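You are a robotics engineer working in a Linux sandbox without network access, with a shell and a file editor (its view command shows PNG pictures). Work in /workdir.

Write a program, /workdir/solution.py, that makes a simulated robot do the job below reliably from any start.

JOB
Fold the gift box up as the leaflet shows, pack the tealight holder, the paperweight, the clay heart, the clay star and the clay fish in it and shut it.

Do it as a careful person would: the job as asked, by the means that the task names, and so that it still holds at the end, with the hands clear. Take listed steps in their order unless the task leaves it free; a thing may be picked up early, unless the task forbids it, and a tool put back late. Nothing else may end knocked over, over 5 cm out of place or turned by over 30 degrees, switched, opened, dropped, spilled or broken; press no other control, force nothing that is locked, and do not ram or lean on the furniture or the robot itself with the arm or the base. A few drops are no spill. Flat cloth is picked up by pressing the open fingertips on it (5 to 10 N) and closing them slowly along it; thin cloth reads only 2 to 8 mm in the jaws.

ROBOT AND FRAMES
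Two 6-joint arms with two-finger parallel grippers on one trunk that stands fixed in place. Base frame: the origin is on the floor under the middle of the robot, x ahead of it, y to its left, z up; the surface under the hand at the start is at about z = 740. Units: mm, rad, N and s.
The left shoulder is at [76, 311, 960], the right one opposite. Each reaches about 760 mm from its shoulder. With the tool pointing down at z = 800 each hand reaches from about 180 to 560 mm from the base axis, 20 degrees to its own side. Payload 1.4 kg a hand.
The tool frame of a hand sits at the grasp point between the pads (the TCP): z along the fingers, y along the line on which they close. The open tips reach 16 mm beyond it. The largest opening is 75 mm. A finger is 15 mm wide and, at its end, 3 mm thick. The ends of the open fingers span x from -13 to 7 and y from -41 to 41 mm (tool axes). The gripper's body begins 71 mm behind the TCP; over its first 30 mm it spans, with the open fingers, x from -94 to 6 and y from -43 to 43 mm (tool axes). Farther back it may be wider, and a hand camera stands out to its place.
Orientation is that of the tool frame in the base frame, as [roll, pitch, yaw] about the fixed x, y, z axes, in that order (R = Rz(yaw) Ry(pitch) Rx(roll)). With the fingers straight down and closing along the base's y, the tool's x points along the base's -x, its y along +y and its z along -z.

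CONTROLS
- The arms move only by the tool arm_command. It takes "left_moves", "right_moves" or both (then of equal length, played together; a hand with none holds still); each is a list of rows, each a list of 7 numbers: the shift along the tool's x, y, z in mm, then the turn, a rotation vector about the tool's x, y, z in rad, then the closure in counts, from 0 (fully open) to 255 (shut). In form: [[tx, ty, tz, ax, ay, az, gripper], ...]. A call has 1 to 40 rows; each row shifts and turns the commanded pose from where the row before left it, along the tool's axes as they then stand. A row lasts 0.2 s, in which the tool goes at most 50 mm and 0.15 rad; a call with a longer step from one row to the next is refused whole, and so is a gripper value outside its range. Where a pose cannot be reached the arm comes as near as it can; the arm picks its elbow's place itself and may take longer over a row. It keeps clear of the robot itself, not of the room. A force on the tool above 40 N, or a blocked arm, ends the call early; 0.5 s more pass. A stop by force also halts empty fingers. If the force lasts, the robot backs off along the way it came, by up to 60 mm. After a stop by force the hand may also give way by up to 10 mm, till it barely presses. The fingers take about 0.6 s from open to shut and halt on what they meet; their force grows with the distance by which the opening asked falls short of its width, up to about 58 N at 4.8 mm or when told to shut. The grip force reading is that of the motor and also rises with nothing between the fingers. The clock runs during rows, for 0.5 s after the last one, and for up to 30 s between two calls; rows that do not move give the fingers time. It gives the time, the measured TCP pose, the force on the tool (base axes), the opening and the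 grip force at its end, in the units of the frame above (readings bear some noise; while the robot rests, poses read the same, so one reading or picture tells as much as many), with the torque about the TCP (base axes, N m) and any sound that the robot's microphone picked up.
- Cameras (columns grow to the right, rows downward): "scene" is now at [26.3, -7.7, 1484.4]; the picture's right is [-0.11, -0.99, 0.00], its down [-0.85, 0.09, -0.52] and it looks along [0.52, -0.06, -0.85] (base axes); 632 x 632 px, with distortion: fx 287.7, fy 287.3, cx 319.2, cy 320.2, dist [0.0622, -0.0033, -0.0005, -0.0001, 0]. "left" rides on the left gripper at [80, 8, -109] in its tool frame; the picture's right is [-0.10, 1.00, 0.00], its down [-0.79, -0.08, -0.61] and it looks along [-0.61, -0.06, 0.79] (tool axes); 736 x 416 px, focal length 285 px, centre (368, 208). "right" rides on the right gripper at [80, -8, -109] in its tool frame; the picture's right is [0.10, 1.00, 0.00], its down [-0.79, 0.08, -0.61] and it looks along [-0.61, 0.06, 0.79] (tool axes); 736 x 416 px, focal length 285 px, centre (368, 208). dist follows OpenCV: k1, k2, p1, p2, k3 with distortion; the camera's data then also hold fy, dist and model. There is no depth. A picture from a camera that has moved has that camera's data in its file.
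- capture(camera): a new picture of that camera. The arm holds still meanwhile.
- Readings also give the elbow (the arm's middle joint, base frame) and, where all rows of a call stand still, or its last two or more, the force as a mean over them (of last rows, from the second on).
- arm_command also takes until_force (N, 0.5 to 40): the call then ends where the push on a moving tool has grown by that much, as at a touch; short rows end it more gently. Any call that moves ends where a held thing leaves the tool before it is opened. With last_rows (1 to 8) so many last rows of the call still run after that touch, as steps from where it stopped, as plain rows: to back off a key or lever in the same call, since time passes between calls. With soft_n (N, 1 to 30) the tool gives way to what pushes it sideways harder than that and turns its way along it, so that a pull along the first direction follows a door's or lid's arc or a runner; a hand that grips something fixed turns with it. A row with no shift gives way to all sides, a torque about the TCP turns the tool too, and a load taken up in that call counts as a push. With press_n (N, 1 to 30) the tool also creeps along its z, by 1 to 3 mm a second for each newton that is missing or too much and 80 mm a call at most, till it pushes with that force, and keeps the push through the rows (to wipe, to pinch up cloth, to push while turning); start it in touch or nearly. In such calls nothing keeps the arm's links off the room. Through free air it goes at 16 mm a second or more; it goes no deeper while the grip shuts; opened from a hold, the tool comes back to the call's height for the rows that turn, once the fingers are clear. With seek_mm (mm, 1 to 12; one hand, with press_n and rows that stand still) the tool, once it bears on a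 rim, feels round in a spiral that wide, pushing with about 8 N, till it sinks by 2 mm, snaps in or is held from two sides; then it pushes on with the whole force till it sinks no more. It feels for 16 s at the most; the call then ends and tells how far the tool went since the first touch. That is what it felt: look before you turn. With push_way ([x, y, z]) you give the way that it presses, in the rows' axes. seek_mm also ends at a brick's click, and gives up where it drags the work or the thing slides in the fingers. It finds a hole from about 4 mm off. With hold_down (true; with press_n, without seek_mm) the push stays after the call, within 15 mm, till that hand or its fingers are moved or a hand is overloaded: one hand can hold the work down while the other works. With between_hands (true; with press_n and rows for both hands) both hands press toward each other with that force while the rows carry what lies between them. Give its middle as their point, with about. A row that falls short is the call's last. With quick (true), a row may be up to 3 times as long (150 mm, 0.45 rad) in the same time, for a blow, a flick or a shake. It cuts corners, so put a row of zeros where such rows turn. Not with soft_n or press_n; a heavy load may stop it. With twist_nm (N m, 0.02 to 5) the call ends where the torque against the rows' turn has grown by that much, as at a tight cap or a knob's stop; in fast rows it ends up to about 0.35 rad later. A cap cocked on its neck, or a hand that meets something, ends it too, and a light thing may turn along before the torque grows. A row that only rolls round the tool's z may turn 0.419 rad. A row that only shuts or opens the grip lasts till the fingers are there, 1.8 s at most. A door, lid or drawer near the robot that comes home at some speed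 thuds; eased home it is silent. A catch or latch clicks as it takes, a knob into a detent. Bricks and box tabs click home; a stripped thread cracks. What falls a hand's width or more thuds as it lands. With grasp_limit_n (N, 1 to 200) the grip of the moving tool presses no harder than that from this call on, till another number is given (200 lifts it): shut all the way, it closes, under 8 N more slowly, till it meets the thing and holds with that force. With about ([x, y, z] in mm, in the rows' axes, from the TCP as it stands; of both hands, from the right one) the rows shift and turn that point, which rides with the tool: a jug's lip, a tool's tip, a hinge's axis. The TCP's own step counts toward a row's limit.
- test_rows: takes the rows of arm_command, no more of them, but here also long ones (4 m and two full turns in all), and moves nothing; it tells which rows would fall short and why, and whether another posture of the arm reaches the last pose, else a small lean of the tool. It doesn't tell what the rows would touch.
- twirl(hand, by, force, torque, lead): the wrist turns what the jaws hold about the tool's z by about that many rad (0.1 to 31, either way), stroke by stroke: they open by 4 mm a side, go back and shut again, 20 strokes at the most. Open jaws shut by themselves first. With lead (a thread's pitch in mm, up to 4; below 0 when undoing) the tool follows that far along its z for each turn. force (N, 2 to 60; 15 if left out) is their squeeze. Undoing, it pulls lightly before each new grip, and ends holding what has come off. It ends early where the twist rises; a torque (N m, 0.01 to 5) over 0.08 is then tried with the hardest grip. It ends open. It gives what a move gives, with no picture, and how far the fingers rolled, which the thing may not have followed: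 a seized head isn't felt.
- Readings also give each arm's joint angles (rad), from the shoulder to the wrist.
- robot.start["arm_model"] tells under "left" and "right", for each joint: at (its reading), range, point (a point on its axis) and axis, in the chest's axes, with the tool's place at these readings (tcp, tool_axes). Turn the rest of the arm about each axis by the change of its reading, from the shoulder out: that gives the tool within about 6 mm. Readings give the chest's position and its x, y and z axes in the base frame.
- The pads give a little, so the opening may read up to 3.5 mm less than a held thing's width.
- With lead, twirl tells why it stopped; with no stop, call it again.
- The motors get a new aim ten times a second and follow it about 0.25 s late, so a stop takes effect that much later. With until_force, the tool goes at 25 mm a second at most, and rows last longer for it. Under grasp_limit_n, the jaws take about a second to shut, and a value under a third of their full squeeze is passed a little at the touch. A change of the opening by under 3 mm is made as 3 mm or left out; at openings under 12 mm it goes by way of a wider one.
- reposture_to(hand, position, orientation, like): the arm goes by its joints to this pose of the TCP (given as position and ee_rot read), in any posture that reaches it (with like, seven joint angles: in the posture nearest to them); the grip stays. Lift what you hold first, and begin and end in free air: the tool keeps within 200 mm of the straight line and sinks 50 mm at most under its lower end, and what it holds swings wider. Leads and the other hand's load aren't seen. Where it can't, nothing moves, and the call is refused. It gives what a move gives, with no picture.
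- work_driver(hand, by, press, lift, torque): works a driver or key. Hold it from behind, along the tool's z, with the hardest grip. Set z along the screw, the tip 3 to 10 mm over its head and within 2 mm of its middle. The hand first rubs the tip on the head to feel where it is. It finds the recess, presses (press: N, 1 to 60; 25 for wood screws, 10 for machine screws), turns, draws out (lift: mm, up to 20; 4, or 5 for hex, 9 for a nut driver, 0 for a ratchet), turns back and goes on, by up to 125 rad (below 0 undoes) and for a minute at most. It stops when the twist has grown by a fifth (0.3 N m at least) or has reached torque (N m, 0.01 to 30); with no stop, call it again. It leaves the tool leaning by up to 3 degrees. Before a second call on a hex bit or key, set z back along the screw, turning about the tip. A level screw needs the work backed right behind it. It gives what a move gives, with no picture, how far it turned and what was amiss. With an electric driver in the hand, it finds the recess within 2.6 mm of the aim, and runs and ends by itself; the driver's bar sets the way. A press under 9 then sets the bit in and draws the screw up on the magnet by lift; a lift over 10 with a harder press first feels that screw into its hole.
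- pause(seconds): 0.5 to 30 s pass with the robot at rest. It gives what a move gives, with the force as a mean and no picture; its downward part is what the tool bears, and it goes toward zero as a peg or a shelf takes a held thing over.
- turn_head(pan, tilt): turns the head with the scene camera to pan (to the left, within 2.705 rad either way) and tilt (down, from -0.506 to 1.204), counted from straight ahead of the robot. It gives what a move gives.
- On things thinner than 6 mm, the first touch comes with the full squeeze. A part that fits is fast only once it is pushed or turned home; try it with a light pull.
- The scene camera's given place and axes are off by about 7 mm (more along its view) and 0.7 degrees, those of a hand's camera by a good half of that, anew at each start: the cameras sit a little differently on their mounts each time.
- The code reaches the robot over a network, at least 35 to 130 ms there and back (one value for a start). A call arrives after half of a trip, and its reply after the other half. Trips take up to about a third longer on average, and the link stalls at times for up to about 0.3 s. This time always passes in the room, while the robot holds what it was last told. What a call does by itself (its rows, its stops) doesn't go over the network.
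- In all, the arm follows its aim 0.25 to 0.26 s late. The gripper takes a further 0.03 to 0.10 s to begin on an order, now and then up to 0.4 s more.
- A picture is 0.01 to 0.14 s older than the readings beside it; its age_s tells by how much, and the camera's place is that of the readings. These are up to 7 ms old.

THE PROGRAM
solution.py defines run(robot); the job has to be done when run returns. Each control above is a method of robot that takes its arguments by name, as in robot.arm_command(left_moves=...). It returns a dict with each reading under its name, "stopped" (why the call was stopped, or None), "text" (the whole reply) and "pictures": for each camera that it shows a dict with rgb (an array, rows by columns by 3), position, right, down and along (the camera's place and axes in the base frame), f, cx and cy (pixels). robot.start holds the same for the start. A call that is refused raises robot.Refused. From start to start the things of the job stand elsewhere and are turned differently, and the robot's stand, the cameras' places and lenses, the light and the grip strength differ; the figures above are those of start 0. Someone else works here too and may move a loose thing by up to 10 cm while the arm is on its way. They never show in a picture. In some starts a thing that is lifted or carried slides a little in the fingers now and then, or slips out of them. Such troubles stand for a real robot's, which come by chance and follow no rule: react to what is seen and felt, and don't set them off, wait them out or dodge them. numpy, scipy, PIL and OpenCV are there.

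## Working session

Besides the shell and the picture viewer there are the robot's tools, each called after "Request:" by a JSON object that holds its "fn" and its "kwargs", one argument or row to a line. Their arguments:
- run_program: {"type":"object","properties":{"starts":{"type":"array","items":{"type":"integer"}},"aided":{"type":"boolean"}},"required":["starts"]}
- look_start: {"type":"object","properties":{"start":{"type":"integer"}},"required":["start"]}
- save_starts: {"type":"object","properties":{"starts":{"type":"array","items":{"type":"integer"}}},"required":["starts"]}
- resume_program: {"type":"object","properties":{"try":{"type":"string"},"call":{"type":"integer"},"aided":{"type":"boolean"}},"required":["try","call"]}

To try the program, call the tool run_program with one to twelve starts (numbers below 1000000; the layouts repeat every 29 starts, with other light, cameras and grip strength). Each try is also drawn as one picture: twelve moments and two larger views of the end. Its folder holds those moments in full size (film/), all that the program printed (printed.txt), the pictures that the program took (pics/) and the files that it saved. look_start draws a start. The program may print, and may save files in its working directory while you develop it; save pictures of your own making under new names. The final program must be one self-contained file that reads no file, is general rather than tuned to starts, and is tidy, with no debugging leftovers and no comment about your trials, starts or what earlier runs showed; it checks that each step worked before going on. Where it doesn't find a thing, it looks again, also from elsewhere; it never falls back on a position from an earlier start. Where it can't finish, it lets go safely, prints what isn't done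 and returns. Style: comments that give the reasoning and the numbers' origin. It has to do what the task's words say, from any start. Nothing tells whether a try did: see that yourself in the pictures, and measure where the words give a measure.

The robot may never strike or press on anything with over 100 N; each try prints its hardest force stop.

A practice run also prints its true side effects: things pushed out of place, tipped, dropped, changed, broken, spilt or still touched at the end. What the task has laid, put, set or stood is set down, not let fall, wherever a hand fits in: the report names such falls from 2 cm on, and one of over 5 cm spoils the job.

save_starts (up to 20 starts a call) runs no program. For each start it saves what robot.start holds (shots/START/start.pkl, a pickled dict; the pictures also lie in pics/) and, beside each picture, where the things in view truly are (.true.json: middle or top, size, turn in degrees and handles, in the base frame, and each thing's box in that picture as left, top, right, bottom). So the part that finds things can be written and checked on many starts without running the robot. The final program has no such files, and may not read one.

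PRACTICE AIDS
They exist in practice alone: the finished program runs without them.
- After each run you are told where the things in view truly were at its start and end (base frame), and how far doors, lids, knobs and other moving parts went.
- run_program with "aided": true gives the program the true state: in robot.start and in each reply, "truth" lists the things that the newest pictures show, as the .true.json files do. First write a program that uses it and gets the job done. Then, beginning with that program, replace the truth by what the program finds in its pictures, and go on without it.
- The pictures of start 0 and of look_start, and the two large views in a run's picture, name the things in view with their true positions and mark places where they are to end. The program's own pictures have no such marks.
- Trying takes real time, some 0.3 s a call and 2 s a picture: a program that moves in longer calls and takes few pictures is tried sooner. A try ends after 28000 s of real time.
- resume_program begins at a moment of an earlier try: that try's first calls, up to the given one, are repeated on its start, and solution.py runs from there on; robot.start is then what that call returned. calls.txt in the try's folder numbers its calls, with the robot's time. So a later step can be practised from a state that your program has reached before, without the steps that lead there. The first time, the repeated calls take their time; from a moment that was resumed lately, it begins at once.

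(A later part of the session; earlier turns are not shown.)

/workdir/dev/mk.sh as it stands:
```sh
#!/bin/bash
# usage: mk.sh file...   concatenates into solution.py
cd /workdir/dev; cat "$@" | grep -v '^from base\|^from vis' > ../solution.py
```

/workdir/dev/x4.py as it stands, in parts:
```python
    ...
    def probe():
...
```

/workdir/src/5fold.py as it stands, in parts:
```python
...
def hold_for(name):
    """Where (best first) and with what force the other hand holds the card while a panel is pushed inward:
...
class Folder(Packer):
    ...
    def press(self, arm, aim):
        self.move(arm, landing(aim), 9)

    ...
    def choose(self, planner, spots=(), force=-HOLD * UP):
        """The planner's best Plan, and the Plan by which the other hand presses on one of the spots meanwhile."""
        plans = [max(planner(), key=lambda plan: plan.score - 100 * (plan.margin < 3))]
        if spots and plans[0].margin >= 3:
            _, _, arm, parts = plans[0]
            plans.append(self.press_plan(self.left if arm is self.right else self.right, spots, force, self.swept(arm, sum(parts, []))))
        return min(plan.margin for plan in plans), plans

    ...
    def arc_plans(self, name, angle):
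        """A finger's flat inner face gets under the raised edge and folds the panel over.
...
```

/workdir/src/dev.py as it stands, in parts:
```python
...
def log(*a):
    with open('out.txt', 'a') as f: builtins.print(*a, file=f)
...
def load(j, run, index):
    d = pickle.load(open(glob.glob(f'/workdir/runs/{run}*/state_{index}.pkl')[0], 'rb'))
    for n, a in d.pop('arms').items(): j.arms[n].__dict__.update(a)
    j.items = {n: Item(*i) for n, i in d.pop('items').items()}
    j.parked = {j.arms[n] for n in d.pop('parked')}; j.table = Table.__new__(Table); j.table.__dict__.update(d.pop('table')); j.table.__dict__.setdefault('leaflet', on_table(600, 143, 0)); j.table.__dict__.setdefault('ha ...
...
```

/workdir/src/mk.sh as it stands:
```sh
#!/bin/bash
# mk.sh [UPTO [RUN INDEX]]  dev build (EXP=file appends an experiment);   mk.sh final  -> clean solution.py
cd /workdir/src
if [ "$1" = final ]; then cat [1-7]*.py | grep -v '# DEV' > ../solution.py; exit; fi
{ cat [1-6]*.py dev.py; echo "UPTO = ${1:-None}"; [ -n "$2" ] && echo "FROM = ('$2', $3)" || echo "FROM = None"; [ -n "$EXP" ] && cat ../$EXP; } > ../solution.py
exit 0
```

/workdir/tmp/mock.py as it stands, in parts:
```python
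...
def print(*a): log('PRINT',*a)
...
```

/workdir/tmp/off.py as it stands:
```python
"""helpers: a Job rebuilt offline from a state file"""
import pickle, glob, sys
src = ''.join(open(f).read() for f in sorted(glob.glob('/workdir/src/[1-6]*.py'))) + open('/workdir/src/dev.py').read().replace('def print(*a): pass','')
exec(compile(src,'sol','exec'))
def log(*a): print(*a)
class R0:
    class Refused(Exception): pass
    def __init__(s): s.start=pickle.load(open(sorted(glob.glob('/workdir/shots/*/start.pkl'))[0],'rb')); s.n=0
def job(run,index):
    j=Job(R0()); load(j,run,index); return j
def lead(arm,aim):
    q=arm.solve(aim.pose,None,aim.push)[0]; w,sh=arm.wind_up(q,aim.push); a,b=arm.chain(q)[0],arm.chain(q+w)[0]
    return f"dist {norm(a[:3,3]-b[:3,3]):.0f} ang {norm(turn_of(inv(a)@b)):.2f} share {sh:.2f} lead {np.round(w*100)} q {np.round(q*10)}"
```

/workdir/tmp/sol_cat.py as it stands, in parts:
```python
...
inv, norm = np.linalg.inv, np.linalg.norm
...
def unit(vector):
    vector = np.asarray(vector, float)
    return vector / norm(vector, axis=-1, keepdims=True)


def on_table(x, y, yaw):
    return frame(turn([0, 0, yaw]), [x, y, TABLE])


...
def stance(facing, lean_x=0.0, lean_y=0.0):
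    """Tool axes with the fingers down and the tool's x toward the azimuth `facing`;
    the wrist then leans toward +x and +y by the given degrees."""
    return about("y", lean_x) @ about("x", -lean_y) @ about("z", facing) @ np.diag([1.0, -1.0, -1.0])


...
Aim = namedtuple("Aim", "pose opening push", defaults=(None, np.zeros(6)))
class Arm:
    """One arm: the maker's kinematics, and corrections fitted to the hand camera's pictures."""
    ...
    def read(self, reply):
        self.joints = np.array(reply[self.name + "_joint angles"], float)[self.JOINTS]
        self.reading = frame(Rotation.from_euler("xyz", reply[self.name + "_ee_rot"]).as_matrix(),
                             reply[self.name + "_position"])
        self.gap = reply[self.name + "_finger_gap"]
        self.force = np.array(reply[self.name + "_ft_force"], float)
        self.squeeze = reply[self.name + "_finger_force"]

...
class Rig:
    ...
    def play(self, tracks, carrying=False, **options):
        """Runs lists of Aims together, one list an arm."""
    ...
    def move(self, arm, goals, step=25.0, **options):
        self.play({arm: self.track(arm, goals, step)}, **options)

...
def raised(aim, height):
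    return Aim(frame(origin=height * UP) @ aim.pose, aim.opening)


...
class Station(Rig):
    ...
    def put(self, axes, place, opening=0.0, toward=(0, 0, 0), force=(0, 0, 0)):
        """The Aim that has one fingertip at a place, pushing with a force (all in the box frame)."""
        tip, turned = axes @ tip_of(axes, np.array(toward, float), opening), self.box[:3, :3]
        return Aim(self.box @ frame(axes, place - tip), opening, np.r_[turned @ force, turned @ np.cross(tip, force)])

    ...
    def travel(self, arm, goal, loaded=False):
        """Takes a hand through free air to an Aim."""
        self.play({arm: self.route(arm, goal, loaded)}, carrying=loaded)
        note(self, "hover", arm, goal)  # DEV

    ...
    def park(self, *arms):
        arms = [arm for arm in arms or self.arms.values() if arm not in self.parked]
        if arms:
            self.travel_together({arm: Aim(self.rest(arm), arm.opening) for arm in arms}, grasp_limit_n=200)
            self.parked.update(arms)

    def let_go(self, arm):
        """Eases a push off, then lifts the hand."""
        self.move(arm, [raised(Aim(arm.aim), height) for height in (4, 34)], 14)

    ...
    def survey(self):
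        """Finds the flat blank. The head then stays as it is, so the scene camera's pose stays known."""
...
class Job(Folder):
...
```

Request:
{"fn": "run_program", "kwargs": {
  "starts": [18,3,7],
  "aided": true
}}

```text
start 18: the program ran to its end; ended at 273 s after 219 calls; force stops 3, the hardest at 40 N; side effects: none; picture: runs/076_start18/film.png
truly, at the start (base frame, mm): gift box middle [412.0, 99.0, 741.0], turned -178.0 degrees; tealight holder middle [312.0, -414.0, 749.0], turned 127.0 degrees; gift box inside top [412.0, 97.0, 743.0], turned -178.0 degrees; paperweight middle [535.0, -299.0, 749.0], turned -63.0 degrees; clay heart middle [388.0, 496.0, 748.0], turned 177.0 degrees; clay star middle [292.0, 346.0, 748.0], turned -171.0 degrees; clay fish middle [554.0, 331.0, 748.0], turned 111.0 degrees; gift box right lid wing middle [307.0, -127.0, 741.0], turned to 0.0 degrees (shut 90.0, open 0.0); gift box right back ear middle [294.0, -17.0, 741.0], turned to 0.0 degrees (shut 90.0, open 0.0); gift box lid middle [419.0, -121.0, 741.0], turned to 0.0 degrees (shut 90.0, open 0.0); gift box back wall middle [416.0, -14.0, 741.0], turned to -0.0 degrees (shut 90.0, open 0.0); gift box lid flap middle [422.0, -223.0, 741.0], turned to 0.0 degrees (shut 90.0, open 0.0); gift box right side middle [290.0, 95.0, 741.0], turned to 0.0 degrees (shut 90.0, open 0.0); gift box left lid wing middle [531.0, -120.0, 741.0], turned to 0.0 degrees (shut 90.0, open 0.0); gift box left back ear middle [538.0, -9.0, 741.0], turned to 0.0 degrees (shut 90.0, open 0.0); gift box left side middle [534.0, 102.0, 741.0], turned to 0.0 degrees (shut 90.0, open 0.0)
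truly, at the end (base frame, mm): gift box middle [427.0, 109.0, 741.0], turned 178.0 degrees; tealight holder middle [312.0, -414.0, 749.0], turned 127.0 degrees; gift box inside top [427.0, 108.0, 743.0], turned 178.0 degrees; paperweight middle [535.0, -299.0, 749.0], turned -63.0 degrees; clay heart middle [388.0, 496.0, 748.0], turned 177.0 degrees; clay star middle [292.0, 346.0, 748.0], turned -171.0 degrees; clay fish middle [554.0, 331.0, 748.0], turned 111.0 degrees; gift box left side middle [549.0, 106.0, 742.0], turned to 0.1 degrees (shut 90.0, open 0.0); gift box front wall middle [430.0, 222.0, 742.0], turned to 0.0 degrees (shut 90.0, open 0.0); gift box left front ear middle [552.0, 218.0, 742.0], turned to 0.4 degrees (shut 90.0, open 0.0); gift box left back ear middle [545.0, -6.0, 742.0], turned to 0.2 degrees (shut 90.0, open 0.0); gift box back wall middle [423.0, -3.0, 741.0], turned to -0.0 degrees (shut 90.0, open 0.0); gift box wall top middle [431.0, 250.0, 742.0], turned to -0.0 degrees (shut 90.0, open 0.0); gift box inner wall middle [432.0, 279.0, 742.0], turned to -0.0 degrees (shut 90.0, open 0.0); gift box right side middle [305.0, 113.0, 742.0], turned to 0.4 degrees (shut 90.0, open 0.0); leaflet middle [700.0, 103.0, 873.0], turned -91.0 degrees
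truly, parts that move: gift box right lid wing turns from 90 (shut) to 0 (open) degrees: 0 at the start, 0 to 0 on the way, 0 at the end; gift box right back ear turns from 90 (shut) to 0 (open) degrees: 0 at the start, 0 to 0.4 on the way, 0.3 at the end; gift box lid turns from 90 (shut) to 0 (open) degrees: 0 at the start, -0.1 to 0 on the way, -0 at the end; gift box back wall turns from 90 (shut) to 0 (open) degrees: -0 at the start, -0 to 0.2 on the way, -0 at the end; gift box lid flap turns from 90 (shut) to 0 (open) degrees: 0 at the start, 0 to 0 on the way, 0 at the end; gift box right side turns from 90 (shut) to 0 (open) degrees: 0 at the start, 0 to 0.4 on the way, 0.4 at the end; gift box left lid wing turns from 90 (shut) to 0 (open) degrees: 0 at the start, 0 to 0.1 on the way, 0.1 at the end; gift box left back ear turns from 90 (shut) to 0 (open) degrees: 0 at the start, 0 to 0.4 on the way, 0.2 at the end

start 3: the program ran to its end; ended at 222 s after 173 calls; force stops 0; side effects: none; picture: runs/076_start3/film.png
truly, at the start (base frame, mm): gift box middle [435.0, 96.0, 741.0], turned -157.0 degrees; tealight holder middle [533.0, -295.0, 749.0], turned 38.0 degrees; gift box inside top [436.0, 95.0, 743.0], turned -157.0 degrees; paperweight middle [293.0, -335.0, 749.0], turned -45.0 degrees; clay heart middle [433.0, 447.0, 748.0], turned -18.0 degrees; clay star middle [331.0, 348.0, 748.0], turned 175.0 degrees; clay fish middle [546.0, 384.0, 748.0], turned -92.0 degrees; gift box inner wall middle [369.0, 252.0, 741.0], turned to -0.0 degrees (shut 90.0, open 0.0); gift box wall top middle [380.0, 226.0, 741.0], turned to -0.0 degrees (shut 90.0, open 0.0); gift box front wall middle [391.0, 199.0, 741.0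], turned to -0.0 degrees (shut 90.0, open 0.0); gift box right front ear middle [279.0, 152.0, 741.0], turned to -0.0 degrees (shut 90.0, open 0.0); gift box left front ear middle [503.0, 248.0, 741.0], turned to -0.0 degrees (shut 90.0, open 0.0); gift box right side middle [323.0, 48.0, 741.0], turned to 0.0 degrees (shut 90.0, open 0.0); gift box left side middle [548.0, 144.0, 741.0], turned to 0.0 degrees (shut 90.0, open 0.0); gift box back wall middle [480.0, -7.0, 741.0], turned to -0.0 degrees (shut 90.0, open 0.0); gift box right back ear middle [367.0, -55.0, 741.0], turned to 0.0 degrees (shut 90.0, open 0.0)
truly, at the end (base frame, mm): gift box middle [453.0, 85.0, 741.0], turned -160.0 degrees; tealight holder middle [533.0, -295.0, 749.0], turned 38.0 degrees; gift box inside top [454.0, 84.0, 743.0], turned -160.0 degrees; paperweight middle [293.0, -335.0, 749.0], turned -45.0 degrees; clay heart middle [433.0, 447.0, 748.0], turned -18.0 degrees; clay star middle [331.0, 348.0, 748.0], turned 175.0 degrees; clay fish middle [546.0, 384.0, 748.0], turned -92.0 degrees; gift box back wall middle [492.0, -20.0, 741.0], turned to 0.0 degrees (shut 90.0, open 0.0); gift box left side middle [568.0, 128.0, 742.0], turned to 0.1 degrees (shut 90.0, open 0.0); gift box right side middle [339.0, 43.0, 742.0], turned to 0.1 degrees (shut 90.0, open 0.0); gift box front wall middle [414.0, 191.0, 742.0], turned to 0.0 degrees (shut 90.0, open 0.0); gift box right back ear middle [378.0, -62.0, 742.0], turned to 0.1 degrees (shut 90.0, open 0.0); gift box lid middle [529.0, -120.0, 741.0], turned to -0.0 degrees (shut 90.0, open 0.0); gift box left front ear middle [528.0, 233.0, 742.0], turned to 0.0 degrees (shut 90.0, open 0.0); gift box wall top middle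 [404.0, 218.0, 742.0], turned to -0.0 degrees (shut 90.0, open 0.0); gift box left lid wing middle [635.0, -84.0, 742.0], turned to 0.0 degrees (shut 90.0, open 0.0)
truly, parts that move: gift box inner wall turns from 90 (shut) to 0 (open) degrees: -0 at the start, -0 to -0 on the way, -0 at the end; gift box wall top turns from 90 (shut) to 0 (open) degrees: -0 at the start, -0 to -0 on the way, -0 at the end; gift box front wall turns from 90 (shut) to 0 (open) degrees: -0 at the start, -0 to -0 on the way, 0 at the end; gift box right front ear turns from 90 (shut) to 0 (open) degrees: -0 at the start, -0 to -0 on the way, 0 at the end; gift box left front ear turns from 90 (shut) to 0 (open) degrees: -0 at the start, -0 to -0 on the way, 0 at the end; gift box right side turns from 90 (shut) to 0 (open) degrees: 0 at the start, 0 to 0.1 on the way, 0.1 at the end; gift box left side turns from 90 (shut) to 0 (open) degrees: 0 at the start, 0 to 0.1 on the way, 0.1 at the end; gift box back wall turns from 90 (shut) to 0 (open) degrees: -0 at the start, -0 to 0.1 on the way, 0 at the end

start 7: the program ran to its end; ended at 278 s after 234 calls; force stops 0; side effects: none; picture: runs/076_start7/film.png
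truly, at the start (base frame, mm): gift box middle [467.0, 103.0, 741.0], turned 171.0 degrees; tealight holder middle [445.0, -311.0, 749.0], turned -39.0 degrees; gift box inside top [467.0, 101.0, 743.0], turned 171.0 degrees; paperweight middle [332.0, -418.0, 749.0], turned -173.0 degrees; clay heart middle [383.0, 508.0, 748.0], turned 57.0 degrees; clay star middle [334.0, 372.0, 748.0], turned -63.0 degrees; clay fish middle [457.0, 442.0, 748.0], turned 103.0 degrees; gift box right front ear middle [364.0, 233.0, 741.0], turned to -0.0 degrees (shut 90.0, open 0.0); gift box right side middle [346.0, 122.0, 741.0], turned to 0.0 degrees (shut 90.0, open 0.0); gift box wall top middle [489.0, 242.0, 741.0], turned to -0.0 degrees (shut 90.0, open 0.0); gift box front wall middle [485.0, 214.0, 741.0], turned to -0.0 degrees (shut 90.0, open 0.0); gift box inner wall middle [493.0, 271.0, 741.0], turned to -0.0 degrees (shut 90.0, open 0.0); gift box lid flap middle [417.0, -215.0, 741.0], turned to 0.0 degrees (shut 90.0, open 0.0); gift box right back ear middle [329.0, 12.0, 741.0], turned to 0.0 degrees (shut 90.0, open 0.0); gift box left front ear middle [605.0, 195.0, 741.0], turned to -0.0 degrees (shut 90.0, open 0.0); gift box back wall middle [449.0, -8.0, 741.0], turned to -0.0 degrees (shut 90.0, open 0.0)
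truly, at the end (base frame, mm): gift box middle [471.0, 101.0, 741.0], turned 171.0 degrees; tealight holder middle [445.0, -311.0, 749.0], turned -39.0 degrees; gift box inside top [471.0, 99.0, 743.0], turned 171.0 degrees; paperweight middle [332.0, -418.0, 749.0], turned -173.0 degrees; clay heart middle [383.0, 508.0, 748.0], turned 57.0 degrees; clay star middle [334.0, 372.0, 748.0], turned -63.0 degrees; clay fish middle [457.0, 442.0, 748.0], turned 103.0 degrees; gift box back wall middle [453.0, -10.0, 741.0], turned to 0.0 degrees (shut 90.0, open 0.0); gift box left back ear middle [574.0, -29.0, 742.0], turned to 0.1 degrees (shut 90.0, open 0.0); gift box left side middle [592.0, 82.0, 742.0], turned to 0.1 degrees (shut 90.0, open 0.0); gift box lid middle [436.0, -115.0, 741.0], turned to -0.0 degrees (shut 90.0, open 0.0); gift box left lid wing middle [546.0, -136.0, 742.0], turned to 0.0 degrees (shut 90.0, open 0.0); gift box right back ear middle [333.0, 10.0, 742.0], turned to 0.1 degrees (shut 90.0, open 0.0); gift box right side middle [350.0, 121.0, 742.0], turned to 0.1 degrees (shut 90.0, open 0.0); gift box right lid wing middle [325.0, -101.0, 742.0], turned to 0.0 degrees (shut 90.0, open 0.0); gift box front wall middle [489.0, 212.0, 742.0], turned to 0.0 degrees (shut 90.0, open 0.0)
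truly, parts that move: gift box right front ear turns from 90 (shut) to 0 (open) degrees: -0 at the start, -0 to -0 on the way, 0 at the end; gift box right side turns from 90 (shut) to 0 (open) degrees: 0 at the start, 0 to 0.1 on the way, 0.1 at the end; gift box wall top turns from 90 (shut) to 0 (open) degrees: -0 at the start, -0 to -0 on the way, -0 at the end; gift box front wall turns from 90 (shut) to 0 (open) degrees: -0 at the start, -0 to -0 on the way, 0 at the end; gift box inner wall turns from 90 (shut) to 0 (open) degrees: -0 at the start, -0 to -0 on the way, -0 at the end; gift box lid flap turns from 90 (shut) to 0 (open) degrees: 0 at the start, 0 to 0 on the way, 0 at the end; gift box right back ear turns from 90 (shut) to 0 (open) degrees: 0 at the start, 0 to 0.1 on the way, 0.1 at the end; gift box left front ear turns from 90 (shut) to 0 (open) degrees: -0 at the start, -0 to -0 on the way, 0 at the end
```

```bash
cd /workdir && cat > tmp/b2.py <<'EOF'
import pickle, glob, numpy as np
from scipy.spatial.transform import Rotation as R
np.set_printoptions(precision=0, suppress=True, linewidth=200)
rows=[]
for f in glob.glob('runs/076*/probe.pkl'):
  D=pickle.load(open(f,'rb'))
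  for i,d in enumerate(D):
    last = i+1==len(D) or D[i+1]['f']<d['f']
    if d['stop'] or last:
        e=D[i-1] if d['stop'] else d
        c,r=e['c'],e['r']; rv=R.from_matrix(c[:3,:3]@r[:3,:3].T).as_rotvec()
        dq=(e['qc']-e['q'])*1000
        rows.append((dq[3], f"{str(d['probe']):20s} {d['f']:.0f} {(d['stop'] or '')[15:16]:1s} {'B' if 'block' in (d['stop'] or '') else ' '} dt {d['dt']:.1f} d {np.linalg.norm((c-r)[:3,3]):4.0f} {(c-r)[:3,3]} a {np.linalg.norm(rv):.2f} dq {dq} F {e['F']} q {e['q']*100}"))
for _,l in sorted(rows): print(l)
EOF
python tmp/b2.py
```

```text
(492, 54, -2, 11)    28 2 B dt 1.2 d  125 [-94.  32. -76.] a 0.36 dq [ 20. 154.  95.  95. -85.  40.] F [ 6.  2. 26.] q [  56.  109.  107.   92.  139. -102.]
(518, 106, -17, 0)   29     dt 1.0 d  125 [-75.  61. -79.] a 0.35 dq [-35. 167.  68.  98.  76. -38.] F [-3. -6. 27.] q [ 40. 101. 125.  67. 172.  39.]
(477, 21, -38, -8)   27 2 B dt 1.4 d  143 [ -92.   35. -104.] a 0.44 dq [  -1.  161.   56.  112. -317.   59.] F [ 4. -0. 27.] q [ 86.  97. 154.  32. 212. -78.]
(416, 106, -9, -4)   24 2   dt 0.9 d   90 [-70.  44. -36.] a 0.30 dq [ -2. 107.  79. 115.  26.  -3.] F [ 7. -4. 24.] q [ 50.  84. 158.  72. 169.  49.]
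(521, 146, -36, 25)  9 2 B dt 1.5 d   78 [-57.   9. -53.] a 0.24 dq [  7.  69.  28. 130. -40.  48.] F [2. 0. 9.] q [  34.   68.  213.  -35.  135. -131.]
(523, 73, -8, 35)    21 2 B dt 1.4 d  123 [-76.  61. -75.] a 0.37 dq [-15. 120.  75. 137. 148.  13.] F [-0. -4. 20.] q [  36.   91.  147.   46.  106. -115.]
(512, 45, -38, -15)  23 2 B dt 1.4 d  136 [-97.  32. -89.] a 0.40 dq [   7.  144.   78.  139. -207.   31.] F [ 4.  1. 26.] q [ 68.  99. 134.  49. 216.  63.]
(426, 35, -21, -13)  29 2   dt 0.9 d  118 [-79.  67. -56.] a 0.38 dq [-15. 152.  90. 140. -42.  18.] F [ 6. -8. 26.] q [ 73.  94. 140.  77. 194.  71.]
(513, 0, -29, 0)     20 2 B dt 1.5 d  126 [-72.  58. -86.] a 0.36 dq [ -30.  128.   71.  145. -133.   24.] F [ 1. -4. 21.] q [ 77. 106. 123.  49. 191. -86.]
(509, 4, -8, 27)     19 2 B dt 1.5 d  125 [-63.  80. -72.] a 0.38 dq [-23. 100.  93. 146. 156.  13.] F [-1. -3. 22.] q [ 55. 101. 125.  55. 118. -99.]
(480, 72, -10, 4)    29     dt 1.0 d  134 [-109.   33.  -71.] a 0.41 dq [ 34. 160. 100. 148. -43.   2.] F [ 6.  2. 26.] q [ 46. 102. 121.  76. 156.  45.]
(496, 20, -19, 26)   17 2 B dt 1.4 d  110 [-67.  51. -71.] a 0.33 dq [  2. 110.  57. 148. 113. -40.] F [ 2. -2. 19.] q [ 43.  91. 151.  28. 128.  43.]
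(514, 57, -24, 23)   19 2 B dt 1.5 d  118 [-64.  65. -75.] a 0.36 dq [-19. 114.  56. 149. 160. -46.] F [-1. -4. 20.] q [ 38.  87. 158.  20. 134.  35.]
(534, 28, -15, 23)   16 2 B dt 1.4 d  106 [-65.  44. -71.] a 0.32 dq [ -3. 119.  38. 151.  82. -36.] F [ 2. -2. 17.] q [ 40. 109. 111.  58. 131.  40.]
(516, 114, -22, 1)   19 2 B dt 1.5 d  122 [-99.  23. -67.] a 0.38 dq [  11.  103.   82.  156. -157.   62.] F [ 4.  1. 22.] q [  54.   87.  157.   40.  172. -108.]
(543, 100, -33, 12)  13 2 B dt 1.4 d   98 [-60.  48. -62.] a 0.29 dq [-25.  85.  43. 158.  12.  17.] F [-1. -4. 14.] q [  52.   82.  178.   -3.  162. -113.]
(517, 11, -18, -3)   24 2 B dt 1.2 d  128 [-84.  49. -84.] a 0.38 dq [ -0. 174.  42. 165. -41.   1.] F [ 4. -3. 25.] q [ 60. 125.  74.  95. 178.  57.]
(444, 59, -9, 12)    25 2   dt 1.0 d  126 [-93.  64. -56.] a 0.41 dq [ -1. 134. 101. 166.  80. -40.] F [ 7. -4. 25.] q [ 48.  88. 150.  61. 146.  47.]
(470, 111, -39, 15)  11 2 B dt 1.4 d   92 [-69.  29. -54.] a 0.29 dq [ -1.  72.  44. 174.   0.  -3.] F [ 2. -2. 12.] q [ 39.  61. 216. -33. 158.  29.]
(487, 56, -30, 25)   14 2 B dt 1.5 d  114 [-70.  56. -70.] a 0.35 dq [ -8.  90.  66. 175. 120. -51.] F [ 1. -0. 18.] q [ 41.  76. 183.  -6. 131.  38.]
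(428, 20, -17, 30)   17 2 B dt 1.5 d  117 [-84.  53. -63.] a 0.36 dq [ 10. 101.  75. 176. -21.  26.] F [ 2.  3. 20.] q [ 64.  66. 197.   0. 131. -93.]
(519, 150, -41, 16)  15 2 B dt 1.5 d  101 [-74.  27. -64.] a 0.31 dq [ -1.  89.  41. 178.  37.  -9.] F [-1. -1. 18.] q [ 26.  69. 203. -30. 148.  19.]
(407, 102, -20, -13) 29     dt 1.0 d  128 [-101.   61.  -50.] a 0.43 dq [-10. 141. 103. 178. -72.  -0.] F [ 4. -4. 24.] q [ 62.  76. 173.  52. 194.  64.]
(522, 133, -11, -2)  25 2 B dt 1.5 d  139 [-117.   26.  -70.] a 0.45 dq [   7.  140.  101.  178. -165.   46.] F [ 9. -0. 23.] q [  48.  100.  127.   75.  165. -111.]
(471, 41, -41, 10)   19 2 B dt 1.5 d  115 [-73.  43. -77.] a 0.36 dq [ -11.  103.   53.  180. -146.   47.] F [-2.  0. 19.] q [ 77.  78. 198. -25. 190. -98.]
(481, 26, -34, 28)   12 2 B dt 1.5 d  106 [-69.  40. -70.] a 0.32 dq [  5.  85.  52. 181.  35. -22.] F [ 2. -1. 12.] q [ 48.  75. 189. -26. 136.  40.]
(439, 11, -23, 30)   17 2 B dt 1.5 d  112 [-66.  64. -65.] a 0.35 dq [-12.  88.  61. 188. 121. -50.] F [ 0. -3. 15.] q [ 49.  76. 189.  -7. 130.  47.]
(491, 109, -39, 24)  11 2 B dt 1.4 d  106 [-69.  35. -72.] a 0.33 dq [-12.  89.  37. 195. -33.  40.] F [-0. -2. 15.] q [  49.   65.  222.  -52.  150. -120.]
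(459, 5, -29, 33)    13 2 B dt 1.5 d  110 [-69.  50. -69.] a 0.34 dq [  0.  80.  54. 198. -10.  32.] F [ 0. -1. 13.] q [  66.   71.  203.  -32.  138. -100.]
(495, 92, -36, 28)   14 2 B dt 1.5 d  114 [-82.  31. -72.] a 0.36 dq [ 10. 102.  47. 203.  52.  -7.] F [ 2.  0. 17.] q [ 31.  71. 199. -29. 127.  25.]
(481, 132, -32, 6)   25 2 B dt 1.4 d  136 [-98.  67. -66.] a 0.43 dq [-29. 132.  74. 207.  87. -34.] F [ 1. -5. 24.] q [ 39.  67. 195.   3. 168.  33.]
(411, 83, -41, 8)    21 2 B dt 1.5 d  122 [-86.  52. -69.] a 0.41 dq [  -5.  103.   60.  219. -177.   68.] F [ 3. -2. 20.] q [ 81.  64. 230. -38. 196. -94.]
(402, 97, -37, 31)   16 2 B dt 1.5 d  116 [-78.  54. -68.] a 0.38 dq [ -9. 104.  40. 234. -10.  28.] F [-1.  2. 17.] q [  61.   53.  257.  -73.  138. -108.]
```

```bash
cd /workdir && for s in 15 19; do echo "#### $s"; sed -n '/== 7/,/== 9/p' runs/072_start$s/out.txt | cut -c1-130 | awk '/follow/{n++; if(n%3)next} /stood|waited/{next} {print}' | head -75; done
```

```text
#### 15
== 7 fold the far wing up (call 227, 542 s, real 840, near 31)
  plan right 36.7 20.0 [-0.1  0.2 -1. ] (30, array([ -48. , -199.7,    4.8]))
    hold l miss [-4.6 -0.9 -6.2] x [-6.7  2.4 21.4] gap 0.0 38.4  fbe=-11.8 fs=86.7 
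    met r miss [-0.3 -1.5 -1.7]  gap 52.7 4.2 tilt [-0.4  0.1  0.2] err [-3.6 -0.3] 1.4
    nip r miss [ 1.3 -1.8  0.4]  gap 50.6 10.6 tilt [-0.7 -0.5  0.2] 
    tipped r miss [ 4.8 -2.3  0.8]  gap 36.5 0.0 tilt [-0.6 -1.2 -0.2] 
TROUBLE the edge of the far wing slipped out of the pinch
  lead left 626 1.63
  !! 580.0 None ['left hand out of reach, approached as far as the arm can: row 5 (row 5: the arm would meet the other arm; short 
  lead left 624 1.64
 look 591 box [369.3  10.5] 0.3 err [-2.7 -0.5] 1.3 fit 0.001 
  plan right 30.6 20.0 [-0.2  0.2 -1. ] (30, array([ -48. , -199.7,    4.8]))
    hold l miss [-4.7 -0.6 -6.2] x [-7.2  4.2 22.3] gap 0.0 38.6  
    met r miss [ 0.5 -3.8 -1.6]  gap 52.2 4.3 tilt [-0.5 -0.2  0. ] err [-2.7 -0.5] 1.3
    nip r miss [ 1.7 -3.8  0.4]  gap 50.2 10.3 tilt [-1.2 -0.6  0.1] fw=9.0 
    tipped r miss [ 0.  -4.2  0.1]  gap 46.4 7.0 tilt [-1.1 -0.7  0. ] fw=28.4 
 look 635 box [370.1  10.6] 0.1 err [-1.8 -0.4] 1.1 fit 0.002 
  plan right 48.4 20.0 [-0.1  0.5 -0.9] (30, array([ -48. , -199.7,    4.8]))
    hold l miss [-5.8 -0.5 -6.2] x [-8.1  5.7 23.5] gap 0.0 38.5  fw=11.2 
    follow 29 gain 1.10 miss [-3.4 -0.  -6. ] slid 0.1 fw=65.4
    follow 0 gain 0.50 miss [1.1 0.  0.4] slid 0.1 fw=161.8
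    dwelt r miss [ 1.3 -0.3  0.3]  gap 34.1 1.3  err [-2.8 -0.4] 1.1
 look 676 box [369.9  10.5] 0.0 err [-3.1 -0.5] 1.0 fit 0.002 fw=95(95.0) 
== 8 fold the near wing up (call 274, 676 s, real 1029, near -4)
  plan right 1.7 13.6 [ 0.1  0.2 -1. ]
    slid r miss [-2.4 -0.5 -0.5] x [1.3 4.6 0. ] gap 0.0 38.4  fw=94.9 ffe=-11.7 
    slid l miss [-5.2 -3.8 -1.3] x [0.8 3.7 0. ] gap 0.0 38.5  
 look 714 box [385.2  39.6] -0.8 err [-1.8 -0.4] 0.2 fit 0.000 
  plan right 13.9 20.0 [ 0.1  0.2 -1. ] (10, array([  24.8, -197.3,    4.3]))
   misfit 0.02
    hold l miss [ 1.1 -0.6 -7.7] x [ 1.3  1.7 17.5] gap 0.0 38.4  
    met r miss [-2.9  1.8 -1.1]  gap 52.5 3.4 tilt [ 0.4  1.2 -0.1] err [-1.8 -0.4] 0.2
    nip r miss [-2.   0.7  0.4]  gap 50.4 11.1 tilt [ 0.6  1.2 -0.1] 
  !! 736.4 None ['right hand out of reach, approached as far as the arm can: row 11 (row 11: the arm would meet the other arm; sho
TROUBLE a pose was out of reach
  !! 737.4 None ['left hand out of reach, approached as far as the arm can: row 2 (row 2: the arm would meet the other arm; short 
  lead left 655 1.14
  !! 738.2 None ['left hand out of reach, approached as far as the arm can: row 1 (row 1: the arm would meet the other arm; short 
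  lead left 652 1.14
 look 750 box [411.5 202.3] 23.7 err [-1.5 -1.7] 0.7 fit 0.002 
  item clay heart left [393.3 460.8 740. ] [0.5 3.4 0. ] 1.09 46 42 [ 0.  0. -1.] err [-5.7  1.8]
  held 42.6 19.0 [-0.2 -1.7 -0.9]
  down 42.6 [-0.9 -0.8 -0.9]
 look 773 box [411.5 202.3] 23.7 err [-1.5 -1.6] 0.7 fit 0.002 
  plan right 14.2 11.7 [-0.   0.4 -0.9] (25, array([  52.7, -198.9,    5.4]))
    hold l miss [ 0.3 -0.8 -7.5] x [ 1.8  1.8 18.3] gap 0.0 38.8  nw=6.2 
    met r miss [-0.6  2.5 -0.7]  gap 52.1 3.4 tilt [0.6 0.3 0. ] err [-1.5 -0.6] 0.7
    nip r miss [ 0.   1.3 -0. ]  gap 50.0 10.6 tilt [0.3 0.5 0.1] 
    tipped r miss [-0.4  1.5 -0.2]  gap 46.8 8.7 tilt [ 0.3  0.3 -0. ] nw=31.7 
 look 814 box [411.6 202.3] 23.7 err [-1.4 -0.6] 0.7 fit 0.002 
  plan right 39.0 20.0 [-0.1  0.5 -0.9] (25, array([  52.7, -198.9,    5.4]))
    hold l miss [ 0.5 -0.2 -7.7] x [ 1.2  1.7 18. ] gap 0.0 38.9  nw=13.3 
    follow 20 gain 0.80 miss [-0.6 -0.  -3.4] slid -0.9 nw=99.2
    follow 9 gain 0.55 miss [-2.3 -0.  -2.1] slid -1.0 nw=132.6
    follow 7 gain 0.75 miss [5.8 0.  6.1] slid -1.0 nw=140.1
    dwelt r miss [-38.1   1.9  -7. ]  gap 34.1 0.0  nw=82.0 err [-2.4 -0.6] 0.7
 look 857 box [412.1 202.3] 23.6 err [-1.9 -0.7] 0.6 fit 0.002 nw=68() 
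  plan right 39.1 20.0 [-0.1  0.5 -0.9] (25, array([  52.8, -198.9,    5.4]))
    hold l miss [-0.7  0.1 -7.4] x [ 1.4  2.4 17.9] gap 0.0 38.3  nw=70.0 
    follow 14 gain 1.00 miss [-1.3 -0.  -1.2] slid 0.0 nw=117.2
    dwelt r miss [4.5 1.9 9.7]  gap 34.1 0.2  err [-1.9  0.3] -0.4
 look 897 box [411.3 200.9] 24.1 err [-2.7 -1. ] 0.1 fit 0.002 nw=67() 
  plan right 38.7 20.0 [-0.1  0.5 -0.9] (25, array([  52.8, -198.9,    5.4]))
    hold l miss [ 0.3  0.9 -7.8] x [ 4.4 -1.4 16.8] gap 0.0 38.8  nw=68.3 
    follow 14 gain 1.00 miss [-0.8  0.  -4. ] slid 0.0 nw=114.2
    dwelt r miss [5.6 4.1 9.6]  gap 34.4 0.0  err [-1.7 -0. ] 0.1
 look 941 box [410.8 199.6] 24.4 err [-2.2 -1.3] 0.4 fit 0.002 nw=67() 
  plan right 38.5 20.0 [-0.1  0.5 -0.9] (25, array([  52.8, -198.9,    5.4]))
    hold l miss [ 0.9 -1.  -7.7] x [ 1.7  3.3 17.8] gap 0.0 38.7  nw=67.6 
    follow 12 gain 1.00 miss [-1.5  0.  -1.9] slid 0.0 nw=121.8
    dwelt r miss [6.  3.7 9.8]  gap 34.5 0.0  err [-1.2 -0.3] 0.4
 look 989 box [410.3 198.3] 24.8 err [-2.7 -0.6] 0.8 fit 0.002 nw=68() 
  plan right 38.0 20.0 [-0.1  0.5 -0.9] (25, array([  52.7, -198.9,    5.4]))
    hold l miss [ 1.3  2.2 -7.9] x [ 2.9  2.2 18.6] gap 0.0 38.4  nw=69.2 
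    follow 13 gain 1.00 miss [-1.7  0.  -5.1] slid 0.0 nw=117.2
#### 19
== 7 fold the far wing up (call 172, 403 s, real 657, near 30)
  plan right 30.2 20.0 [-0.1  0.2 -1. ] (20, array([ -48. , -199.7,    4.8]))
    hold l miss [-0.9  0.4 -1.5] x [-4.   2.9 20.1] gap 0.0 44.1  fbe=-0.8 fs=83.2 
    met r miss [-0.4 -0.6 -1.7]  gap 52.3 3.9 tilt [0.  0.1 0.2] err [-1.3  0.9] 0.1
    nip r miss [ 1.  -1.3  1.1]  gap 49.4 8.2 tilt [-0.3 -0.4  0.2] fw=5.4 
  !! 428.8 stopped in row 12 (right hand): the arm was blocked (hand on something outside); the commanded pose is now the measured
TROUBLE stopped in row 12 (right hand): the arm was blocked (hand on something outside); the commanded pose is now the measured on
  lead left 684 1.51
  !! 431.8 None ['left hand out of reach, approached as far as the arm can: row 4 (row 4: the arm would meet the other arm; short 
  lead left 685 1.51
 look 444 box [366.3  13.2] 5.1 err [-0.5  0.8] 0.1 fit 0.000 
  plan right 25.9 20.0 [-0.2  0.2 -1. ] (22, array([ -48. , -199.7,    4.8]))
    hold l miss [-2.7 -0.1 -1.7] x [-5.  -0.7 20.1] gap 0.0 43.6  
    met r miss [ 0.8 -0.9 -1.4]  gap 52.1 3.2 tilt [ 0.  -0.3  0.2] err [-0.5  0.8] 0.1
    nip r miss [ 1.2 -0.9  1. ]  gap 49.0 6.4 tilt [-0.2 -0.4  0.4] 
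  !! 467.7 stopped in row 12 (right hand): the arm was blocked (hand on something outside); the commanded pose is now the measured
TROUBLE stopped in row 12 (right hand): the arm was blocked (hand on something outside); the commanded pose is now the measured on
  lead left 683 1.53
  !! 470.7 None ['left hand out of reach, approached as far as the arm can: row 4 (row 4: the arm would meet the other arm; short 
  lead left 684 1.53
 look 482 box [366.9  13.2] 5.2 err [-1.   0.8] 0.2 fit 0.000 
  plan right 37.9 20.0 [-0.1  0.2 -1. ] (22, array([ -48. , -199.7,    4.8]))
    hold l miss [-2.5  0.8 -1.8] x [-4.5 -3.5 20.1] gap 0.0 44.2  fw=8.4 
    met r miss [ 1.6 -1.  -1.4]  gap 53.0 4.3 tilt [-0.2  0.1  0.3] err [-1.   0.8] 0.2
    nip r miss [ 2.1 -0.8  1.2]  gap 49.9 6.1 tilt [-0.6 -0.9  0.2] fw=13.4 
  !! 505.6 stopped in row 12 (right hand): the arm was blocked (hand on something outside); the commanded pose is now the measured
TROUBLE stopped in row 12 (right hand): the arm was blocked (hand on something outside); the commanded pose is now the measured on
  lead left 683 1.52
  !! 508.8 None ['left hand out of reach, approached as far as the arm can: row 4 (row 4: the arm would meet the other arm; short 
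  !! 509.7 None ['right hand out of reach, approached as far as the arm can: row 2 (row 2: the arm would meet the other arm; short
  lead left 683 1.52
 look 520 box [368.5  13.6] 5.4 err [-1.3  0.1] 0.4 fit 0.000 
  plan right 31.1 20.0 [-0.1  0.2 -1. ] (21, array([ -48. , -199.7,    4.8]))
    hold l miss [-0.8 -0.6 -1.6] x [-4.9 -1.6 19.7] gap 0.0 43.8  fw=10.1 
    met r miss [ 2.  -0.  -1.6]  gap 52.8 3.7 tilt [-0.1 -0.5  0.1] err [-1.3  0.1] 0.4
    nip r miss [ 2.6 -0.6  1.2]  gap 50.2 7.1 tilt [-0.4 -0.9  0.1] 
    tipped r miss [-0.8 -0.7  0.7]  gap 43.7 6.4 tilt [-0.2 -0.   0.2] fw=34.8 
 look 564 box [368.6  13.6] 5.4 err [-1.3  0.2] 0.4 fit 0.000 
  plan right 43.9 20.0 [-0.1  0.5 -0.9] (29, array([ -48. , -199.7,    4.8]))
    hold l miss [-1.3  0.8 -1.7] x [-4.9  1.4 19.7] gap 0.0 43.9  fw=15.3 
    follow 27 gain 1.05 miss [-0.3  0.  -3.5] slid 0.0 fw=75.6
    follow 10 gain 0.80 miss [ 1.2 -0.  -0.7] slid 0.0 fw=130.7
    dwelt r miss [ 2.4 -1.1  2. ]  gap 34.6 1.2  err [-1.3  0.2] 0.4
 look 607 box [368.4  13.8] 5.3 err [-1.4  0.4] 0.3 fit 0.000 fw=95(96.5) 
== 8 fold the near wing up (call 248, 607 s, real 971, near -51)
  plan right 7.0 15.5 [ 0.1  0.2 -1. ] (20, array([  39.8, -197.3,    4.3]))
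  item clay heart left [328.3 270.5 740. ] [-0.8 -1.   0. ] 1.07 46 37 [ 0.  0. -1.] err [ 0.5 -5. ]
  held 43.4 15.9 [1.7 0.1 0.4]
  down 43.4 [0.1 1.4 0.3]
 look 645 box [368.4  13.8] 5.3 err [-1.4  0.3] 0.3 fit 0.000 
    slid r miss [-2.8  0.7 -0.4] x [0.7 5.2 0. ] gap 0.0 39.0  fw=96.5 
    slid l miss [ 2.1 -0.4 -0.3] x [4.7 2.8 0. ] gap 0.0 40.1  
 look 670 box [399.3  41.6] 0.9 err [-0.6  0.2] -0.1 fit 0.000 
  plan right 19.6 20.0 [ 0.1  0.2 -1. ] (20, array([  39.8, -197.3,    4.3]))
    hold l miss [ 2.6  2.2 -4.6] x [ 5.2 -1.5 13.3] gap 0.0 40.6  
    met r miss [-2.2 -0.5 -0.5]  gap 52.3 3.8 tilt [-0.1  0.8 -0. ] err [-0.6  0.2] -0.1
    nip r miss [-1.9 -1.3  0.6]  gap 50.9 11.0 tilt [-0.   1.1 -0.5] 
    tipped r miss [-1.2 -0.9  0.6]  gap 47.3 7.3 tilt [ 0.2  1.3 -0.4] nw=24.7 
 look 712 box [399.1  41.8] 1.0 err [-0.7  0.3] -0.0 fit 0.000 
  plan right 21.6 20.0 [ 0.1  0.5 -0.9] (24, array([  55.3, -195. ,    4.1]))
    hold l miss [ 3.3  2.8 -5.1] x [-1.8  3.3 12.5] gap 0.0 39.9  nw=8.6 
    follow 36 gain 1.00 miss [ 0.3  0.  -1. ] slid 0.0 nw=31.6
  !! 733.2 stopped in row 1 (right hand): the arm was blocked (hand on something outside); the commanded pose is now the measured 
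TROUBLE stopped in row 1 (right hand): the arm was blocked (hand on something outside); the commanded pose is now the measured one
 look 753 box [405.1  40.5] 3.0 err [-0.7  0.1] 0.0 fit 0.000 nw=14(18.5) 
  plan right 22.6 20.0 [ 0.1  0.2 -1. ] (20, array([  39.8, -197.3,    4.3]))
    hold l miss [ 1.5  2.9 -4.3] x [-0.5  4.5 14.4] gap 0.0 40.7  nw=18.5 
    met r miss [-5.8 -1.5 -2.6]  gap 52.6 3.2 tilt [-0.1  1.7 -0.6] err [-0.7  0.1] 0.0
    nip r miss [-3.6 -2.1  0.6]  gap 49.9 8.6 tilt [-0.3  1.2 -0.6] nw=22.3 
    tipped r miss [-2.  -2.1  0.7]  gap 43.2 8.0 tilt [-0.5  0.8 -0.6] nw=43.5 
 look 796 box [404.8  40.4] 3.2 err [-1. -0.] 0.2 fit 0.000 
  plan right 24.6 20.0 [ 0.   0.5 -0.9] (24, array([  55.3, -195. ,    4.1]))
    hold l miss [ 0.2  2.7 -5.5] x [-1.7  3.9 13. ] gap 0.0 40.6  nw=21.1 
    follow 30 gain 1.00 miss [-0.2  0.   1.4] slid 0.0 nw=61.4
    follow 21 gain 0.70 miss [-0.1  0.  -0. ] slid -1.5 nw=89.9
```

```bash
cd /workdir && cat > tmp/b1.py <<'EOF'
exec(open('/workdir/tmp/off.py').read())
j=job('072_start19',8); j.box=on_table(399,42,np.radians(1)); j.angles['near wing']=8
m,(plan,hold)=j.choose(lambda: j.arc_plans('near wing',158),*hold_for('near wing'))
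print(m,'hold',lead(hold.arm,hold.parts))
for a in plan.parts[0][-2:]+plan.parts[1][::5]: print(lead(plan.arm,a), a.push[:3])
EOF
python tmp/b1.py; grep -h -A3 "out of reach, app" runs/072_start15/out.txt | cut -c1-420 | head -5; sed -n '/== 8/,/== 9/p' runs/072_start15/out.txt | sed -n '28,52p' | cut -c1-120
```

```text
21.56399945144656 hold dist 101 ang 0.29 share 0.50 lead [ 2.  8.  5. 16.  2. -3.] q [ 8. 11. 11.  3. 13.  8.]
dist 67 ang 0.25 share 1.00 lead [ -1.  -2.  -4. -17.   4.  -4.] q [  3.   2.  25.   2.  11. -13.] [7.  0.1 0. ]
dist 67 ang 0.25 share 1.00 lead [ -1.  -2.  -4. -17.   4.  -4.] q [  3.   2.  25.   2.  11. -13.] [7.  0.1 0. ]
dist 61 ang 0.22 share 1.00 lead [ -1.  -2.  -4. -15.   3.  -3.] q [  3.   2.  25.   2.  11. -13.] [6.  0.1 2. ]
dist 58 ang 0.21 share 1.00 lead [ -1.  -2.  -3. -15.   3.  -3.] q [  3.   2.  25.   2.  11. -13.] [5.8 0.1 1.4]
dist 55 ang 0.20 share 1.00 lead [ -1.  -1.  -3. -14.   3.  -3.] q [  3.   2.  25.   2.  11. -13.] [5.7 0.1 0.6]
dist 52 ang 0.19 share 1.00 lead [ -1.  -1.  -3. -14.   3.  -3.] q [  3.   2.  25.   3.  11. -13.] [ 5.5  0.1 -0.2]
dist 49 ang 0.19 share 1.00 lead [ -1.  -1.  -3. -14.   4.  -3.] q [  3.   2.  24.   3.  11. -13.] [ 5.7  0.1 -1.7]
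dist 43 ang 0.17 share 1.00 lead [ -1.  -0.  -2. -12.   4.  -3.] q [  3.   3.  24.   3.  11. -13.] [ 5.3  0.1 -3.3]
dist 32 ang 0.13 share 1.00 lead [ -1.   1.  -1. -10.   5.  -3.] q [  3.   3.  24.   3.  11. -13.] [ 4.6  0.1 -4.9]
dist 19 ang 0.08 share 1.00 lead [-0.  1. -0. -7.  4. -2.] q [  3.   3.  24.   2.  11. -13.] [ 3.3  0.1 -6.2]
  !! 580.0 None ['left hand out of reach, approached as far as the arm can: row 5 (row 5: the arm would meet the other arm; short by 21.0 mm and 0.035 rad)']
  lead left 624 1.64
 look 591 box [369.3  10.5] 0.3 err [-2.7 -0.5] 1.3 fit 0.001 
  plan right 30.6 20.0 [-0.2  0.2 -1. ] (30, array([ -48. , -199.7,    4.8]))
--
    tipped r miss [-0.4  1.5 -0.2]  gap 46.8 8.7 tilt [ 0.3  0.3 -0. ] nw=31.7 
    waited r miss [-0.4  1.7 -0.3]  gap 46.8 8.2 tilt [ 0.3  0.3 -0. ] 
 look 814 box [411.6 202.3] 23.7 err [-1.4 -0.6] 0.7 fit 0.002 
  plan right 39.0 20.0 [-0.1  0.5 -0.9] (25, array([  52.7, -198.9,    5.4]))
    hold l miss [ 0.5 -0.2 -7.7] x [ 1.2  1.7 18. ] gap 0.0 38.9  nw=13.3 
    follow 36 gain 1.00 miss [ 3.   0.  -2.3] slid 0.0 nw=41.5
    follow 27 gain 1.10 miss [ 2.   0.  -4.6] slid -0.8 nw=74.4
    follow 20 gain 0.80 miss [-0.6 -0.  -3.4] slid -0.9 nw=99.2
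    follow 16 gain 0.60 miss [-0.4 -0.  -3.7] slid -0.9 nw=109.1
    follow 13 gain 0.55 miss [-2.2 -0.  -2.5] slid -1.0 nw=121.3
    follow 9 gain 0.55 miss [-2.3 -0.  -2.1] slid -1.0 nw=132.6
    follow 8 gain 0.50 miss [5.7 0.  6.2] slid -1.3 nw=136.9
    follow 8 gain 0.60 miss [5.5 0.  6.1] slid -1.0 
    follow 7 gain 0.75 miss [5.8 0.  6.1] slid -1.0 nw=140.1
    follow 5 gain 0.85 miss [5.8 0.  4.8] slid -1.0 nw=144.9
    follow 0 gain 0.90 miss [-7.9 -0.   0.1] slid -1.0 nw=164.3
    dwelt r miss [-38.1   1.9  -7. ]  gap 34.1 0.0  nw=82.0 err [-2.4 -0.6] 0.7
 look 857 box [412.1 202.3] 23.6 err [-1.9 -0.7] 0.6 fit 0.002 nw=68() 
  plan right 39.1 20.0 [-0.1  0.5 -0.9] (25, array([  52.8, -198.9,    5.4]))
    hold l miss [-0.7  0.1 -7.4] x [ 1.4  2.4 17.9] gap 0.0 38.3  nw=70.0 
    follow 14 gain 1.00 miss [-1.3 -0.  -1.2] slid 0.0 nw=117.2
    follow 4 gain 0.50 miss [-11.8  -0.   -7.6] slid -0.7 nw=82.1
    follow 0 gain 0.50 miss [ 5.2 -0.   9.4] slid -0.6 
    dwelt r miss [4.5 1.9 9.7]  gap 34.1 0.2  err [-1.9  0.3] -0.4
 look 897 box [411.3 200.9] 24.1 err [-2.7 -1. ] 0.1 fit 0.002 nw=67() 
```

```bash
cd /workdir
cat > dev/x4.py <<'EOF'
def _steps(j):
    def probe():
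        j.survey(); b = j.box[:2, 3].copy()
        j.box = on_table(b[0], b[1], 0); Arm.LEAD = 1e9
        arm = j.left; j.park()
        for opt in ({}, dict(soft_n=30), dict(until_force=40), dict(twist_nm=5), dict(quick=True), dict(press_n=1, push_way=[0, 1, 0]), {}):
            ax = stance(90, -36, 25); d = (-.2, 0, -1)
            place = np.array([500 - b[0], 120 - b[1], 3.])
            aim = lambda f: j.put(ax, place, force=f * unit(d))
            log('probe', opt)
            try:
                j.travel(arm, raised(aim(1), 15)); j.press(arm, aim(5))
                for f in np.arange(6, 19, 2.0):
                    t0 = j.reply['time']; j.play({arm: [aim(f)] * 2}, **opt)
                    log(f"   f {f} dt {j.reply['time'] - t0:.1f} d {norm((arm.command - arm.reading)[:3, 3]):.0f} F {arm.force}")
            except (Trouble, j.robot.Refused) as t: log('  T', str(t)[:100])
            try: j.move(arm, Aim(arm.pose), 20)
            except Trouble: log('ease blocked')
            j.let_go(arm); log('   free', (arm.command - arm.reading)[:3, 3])
    return [('probe', probe)]
Job.steps = _steps
EOF
EXP=dev/x4.py src/mk.sh
```

```text
(no output)
```

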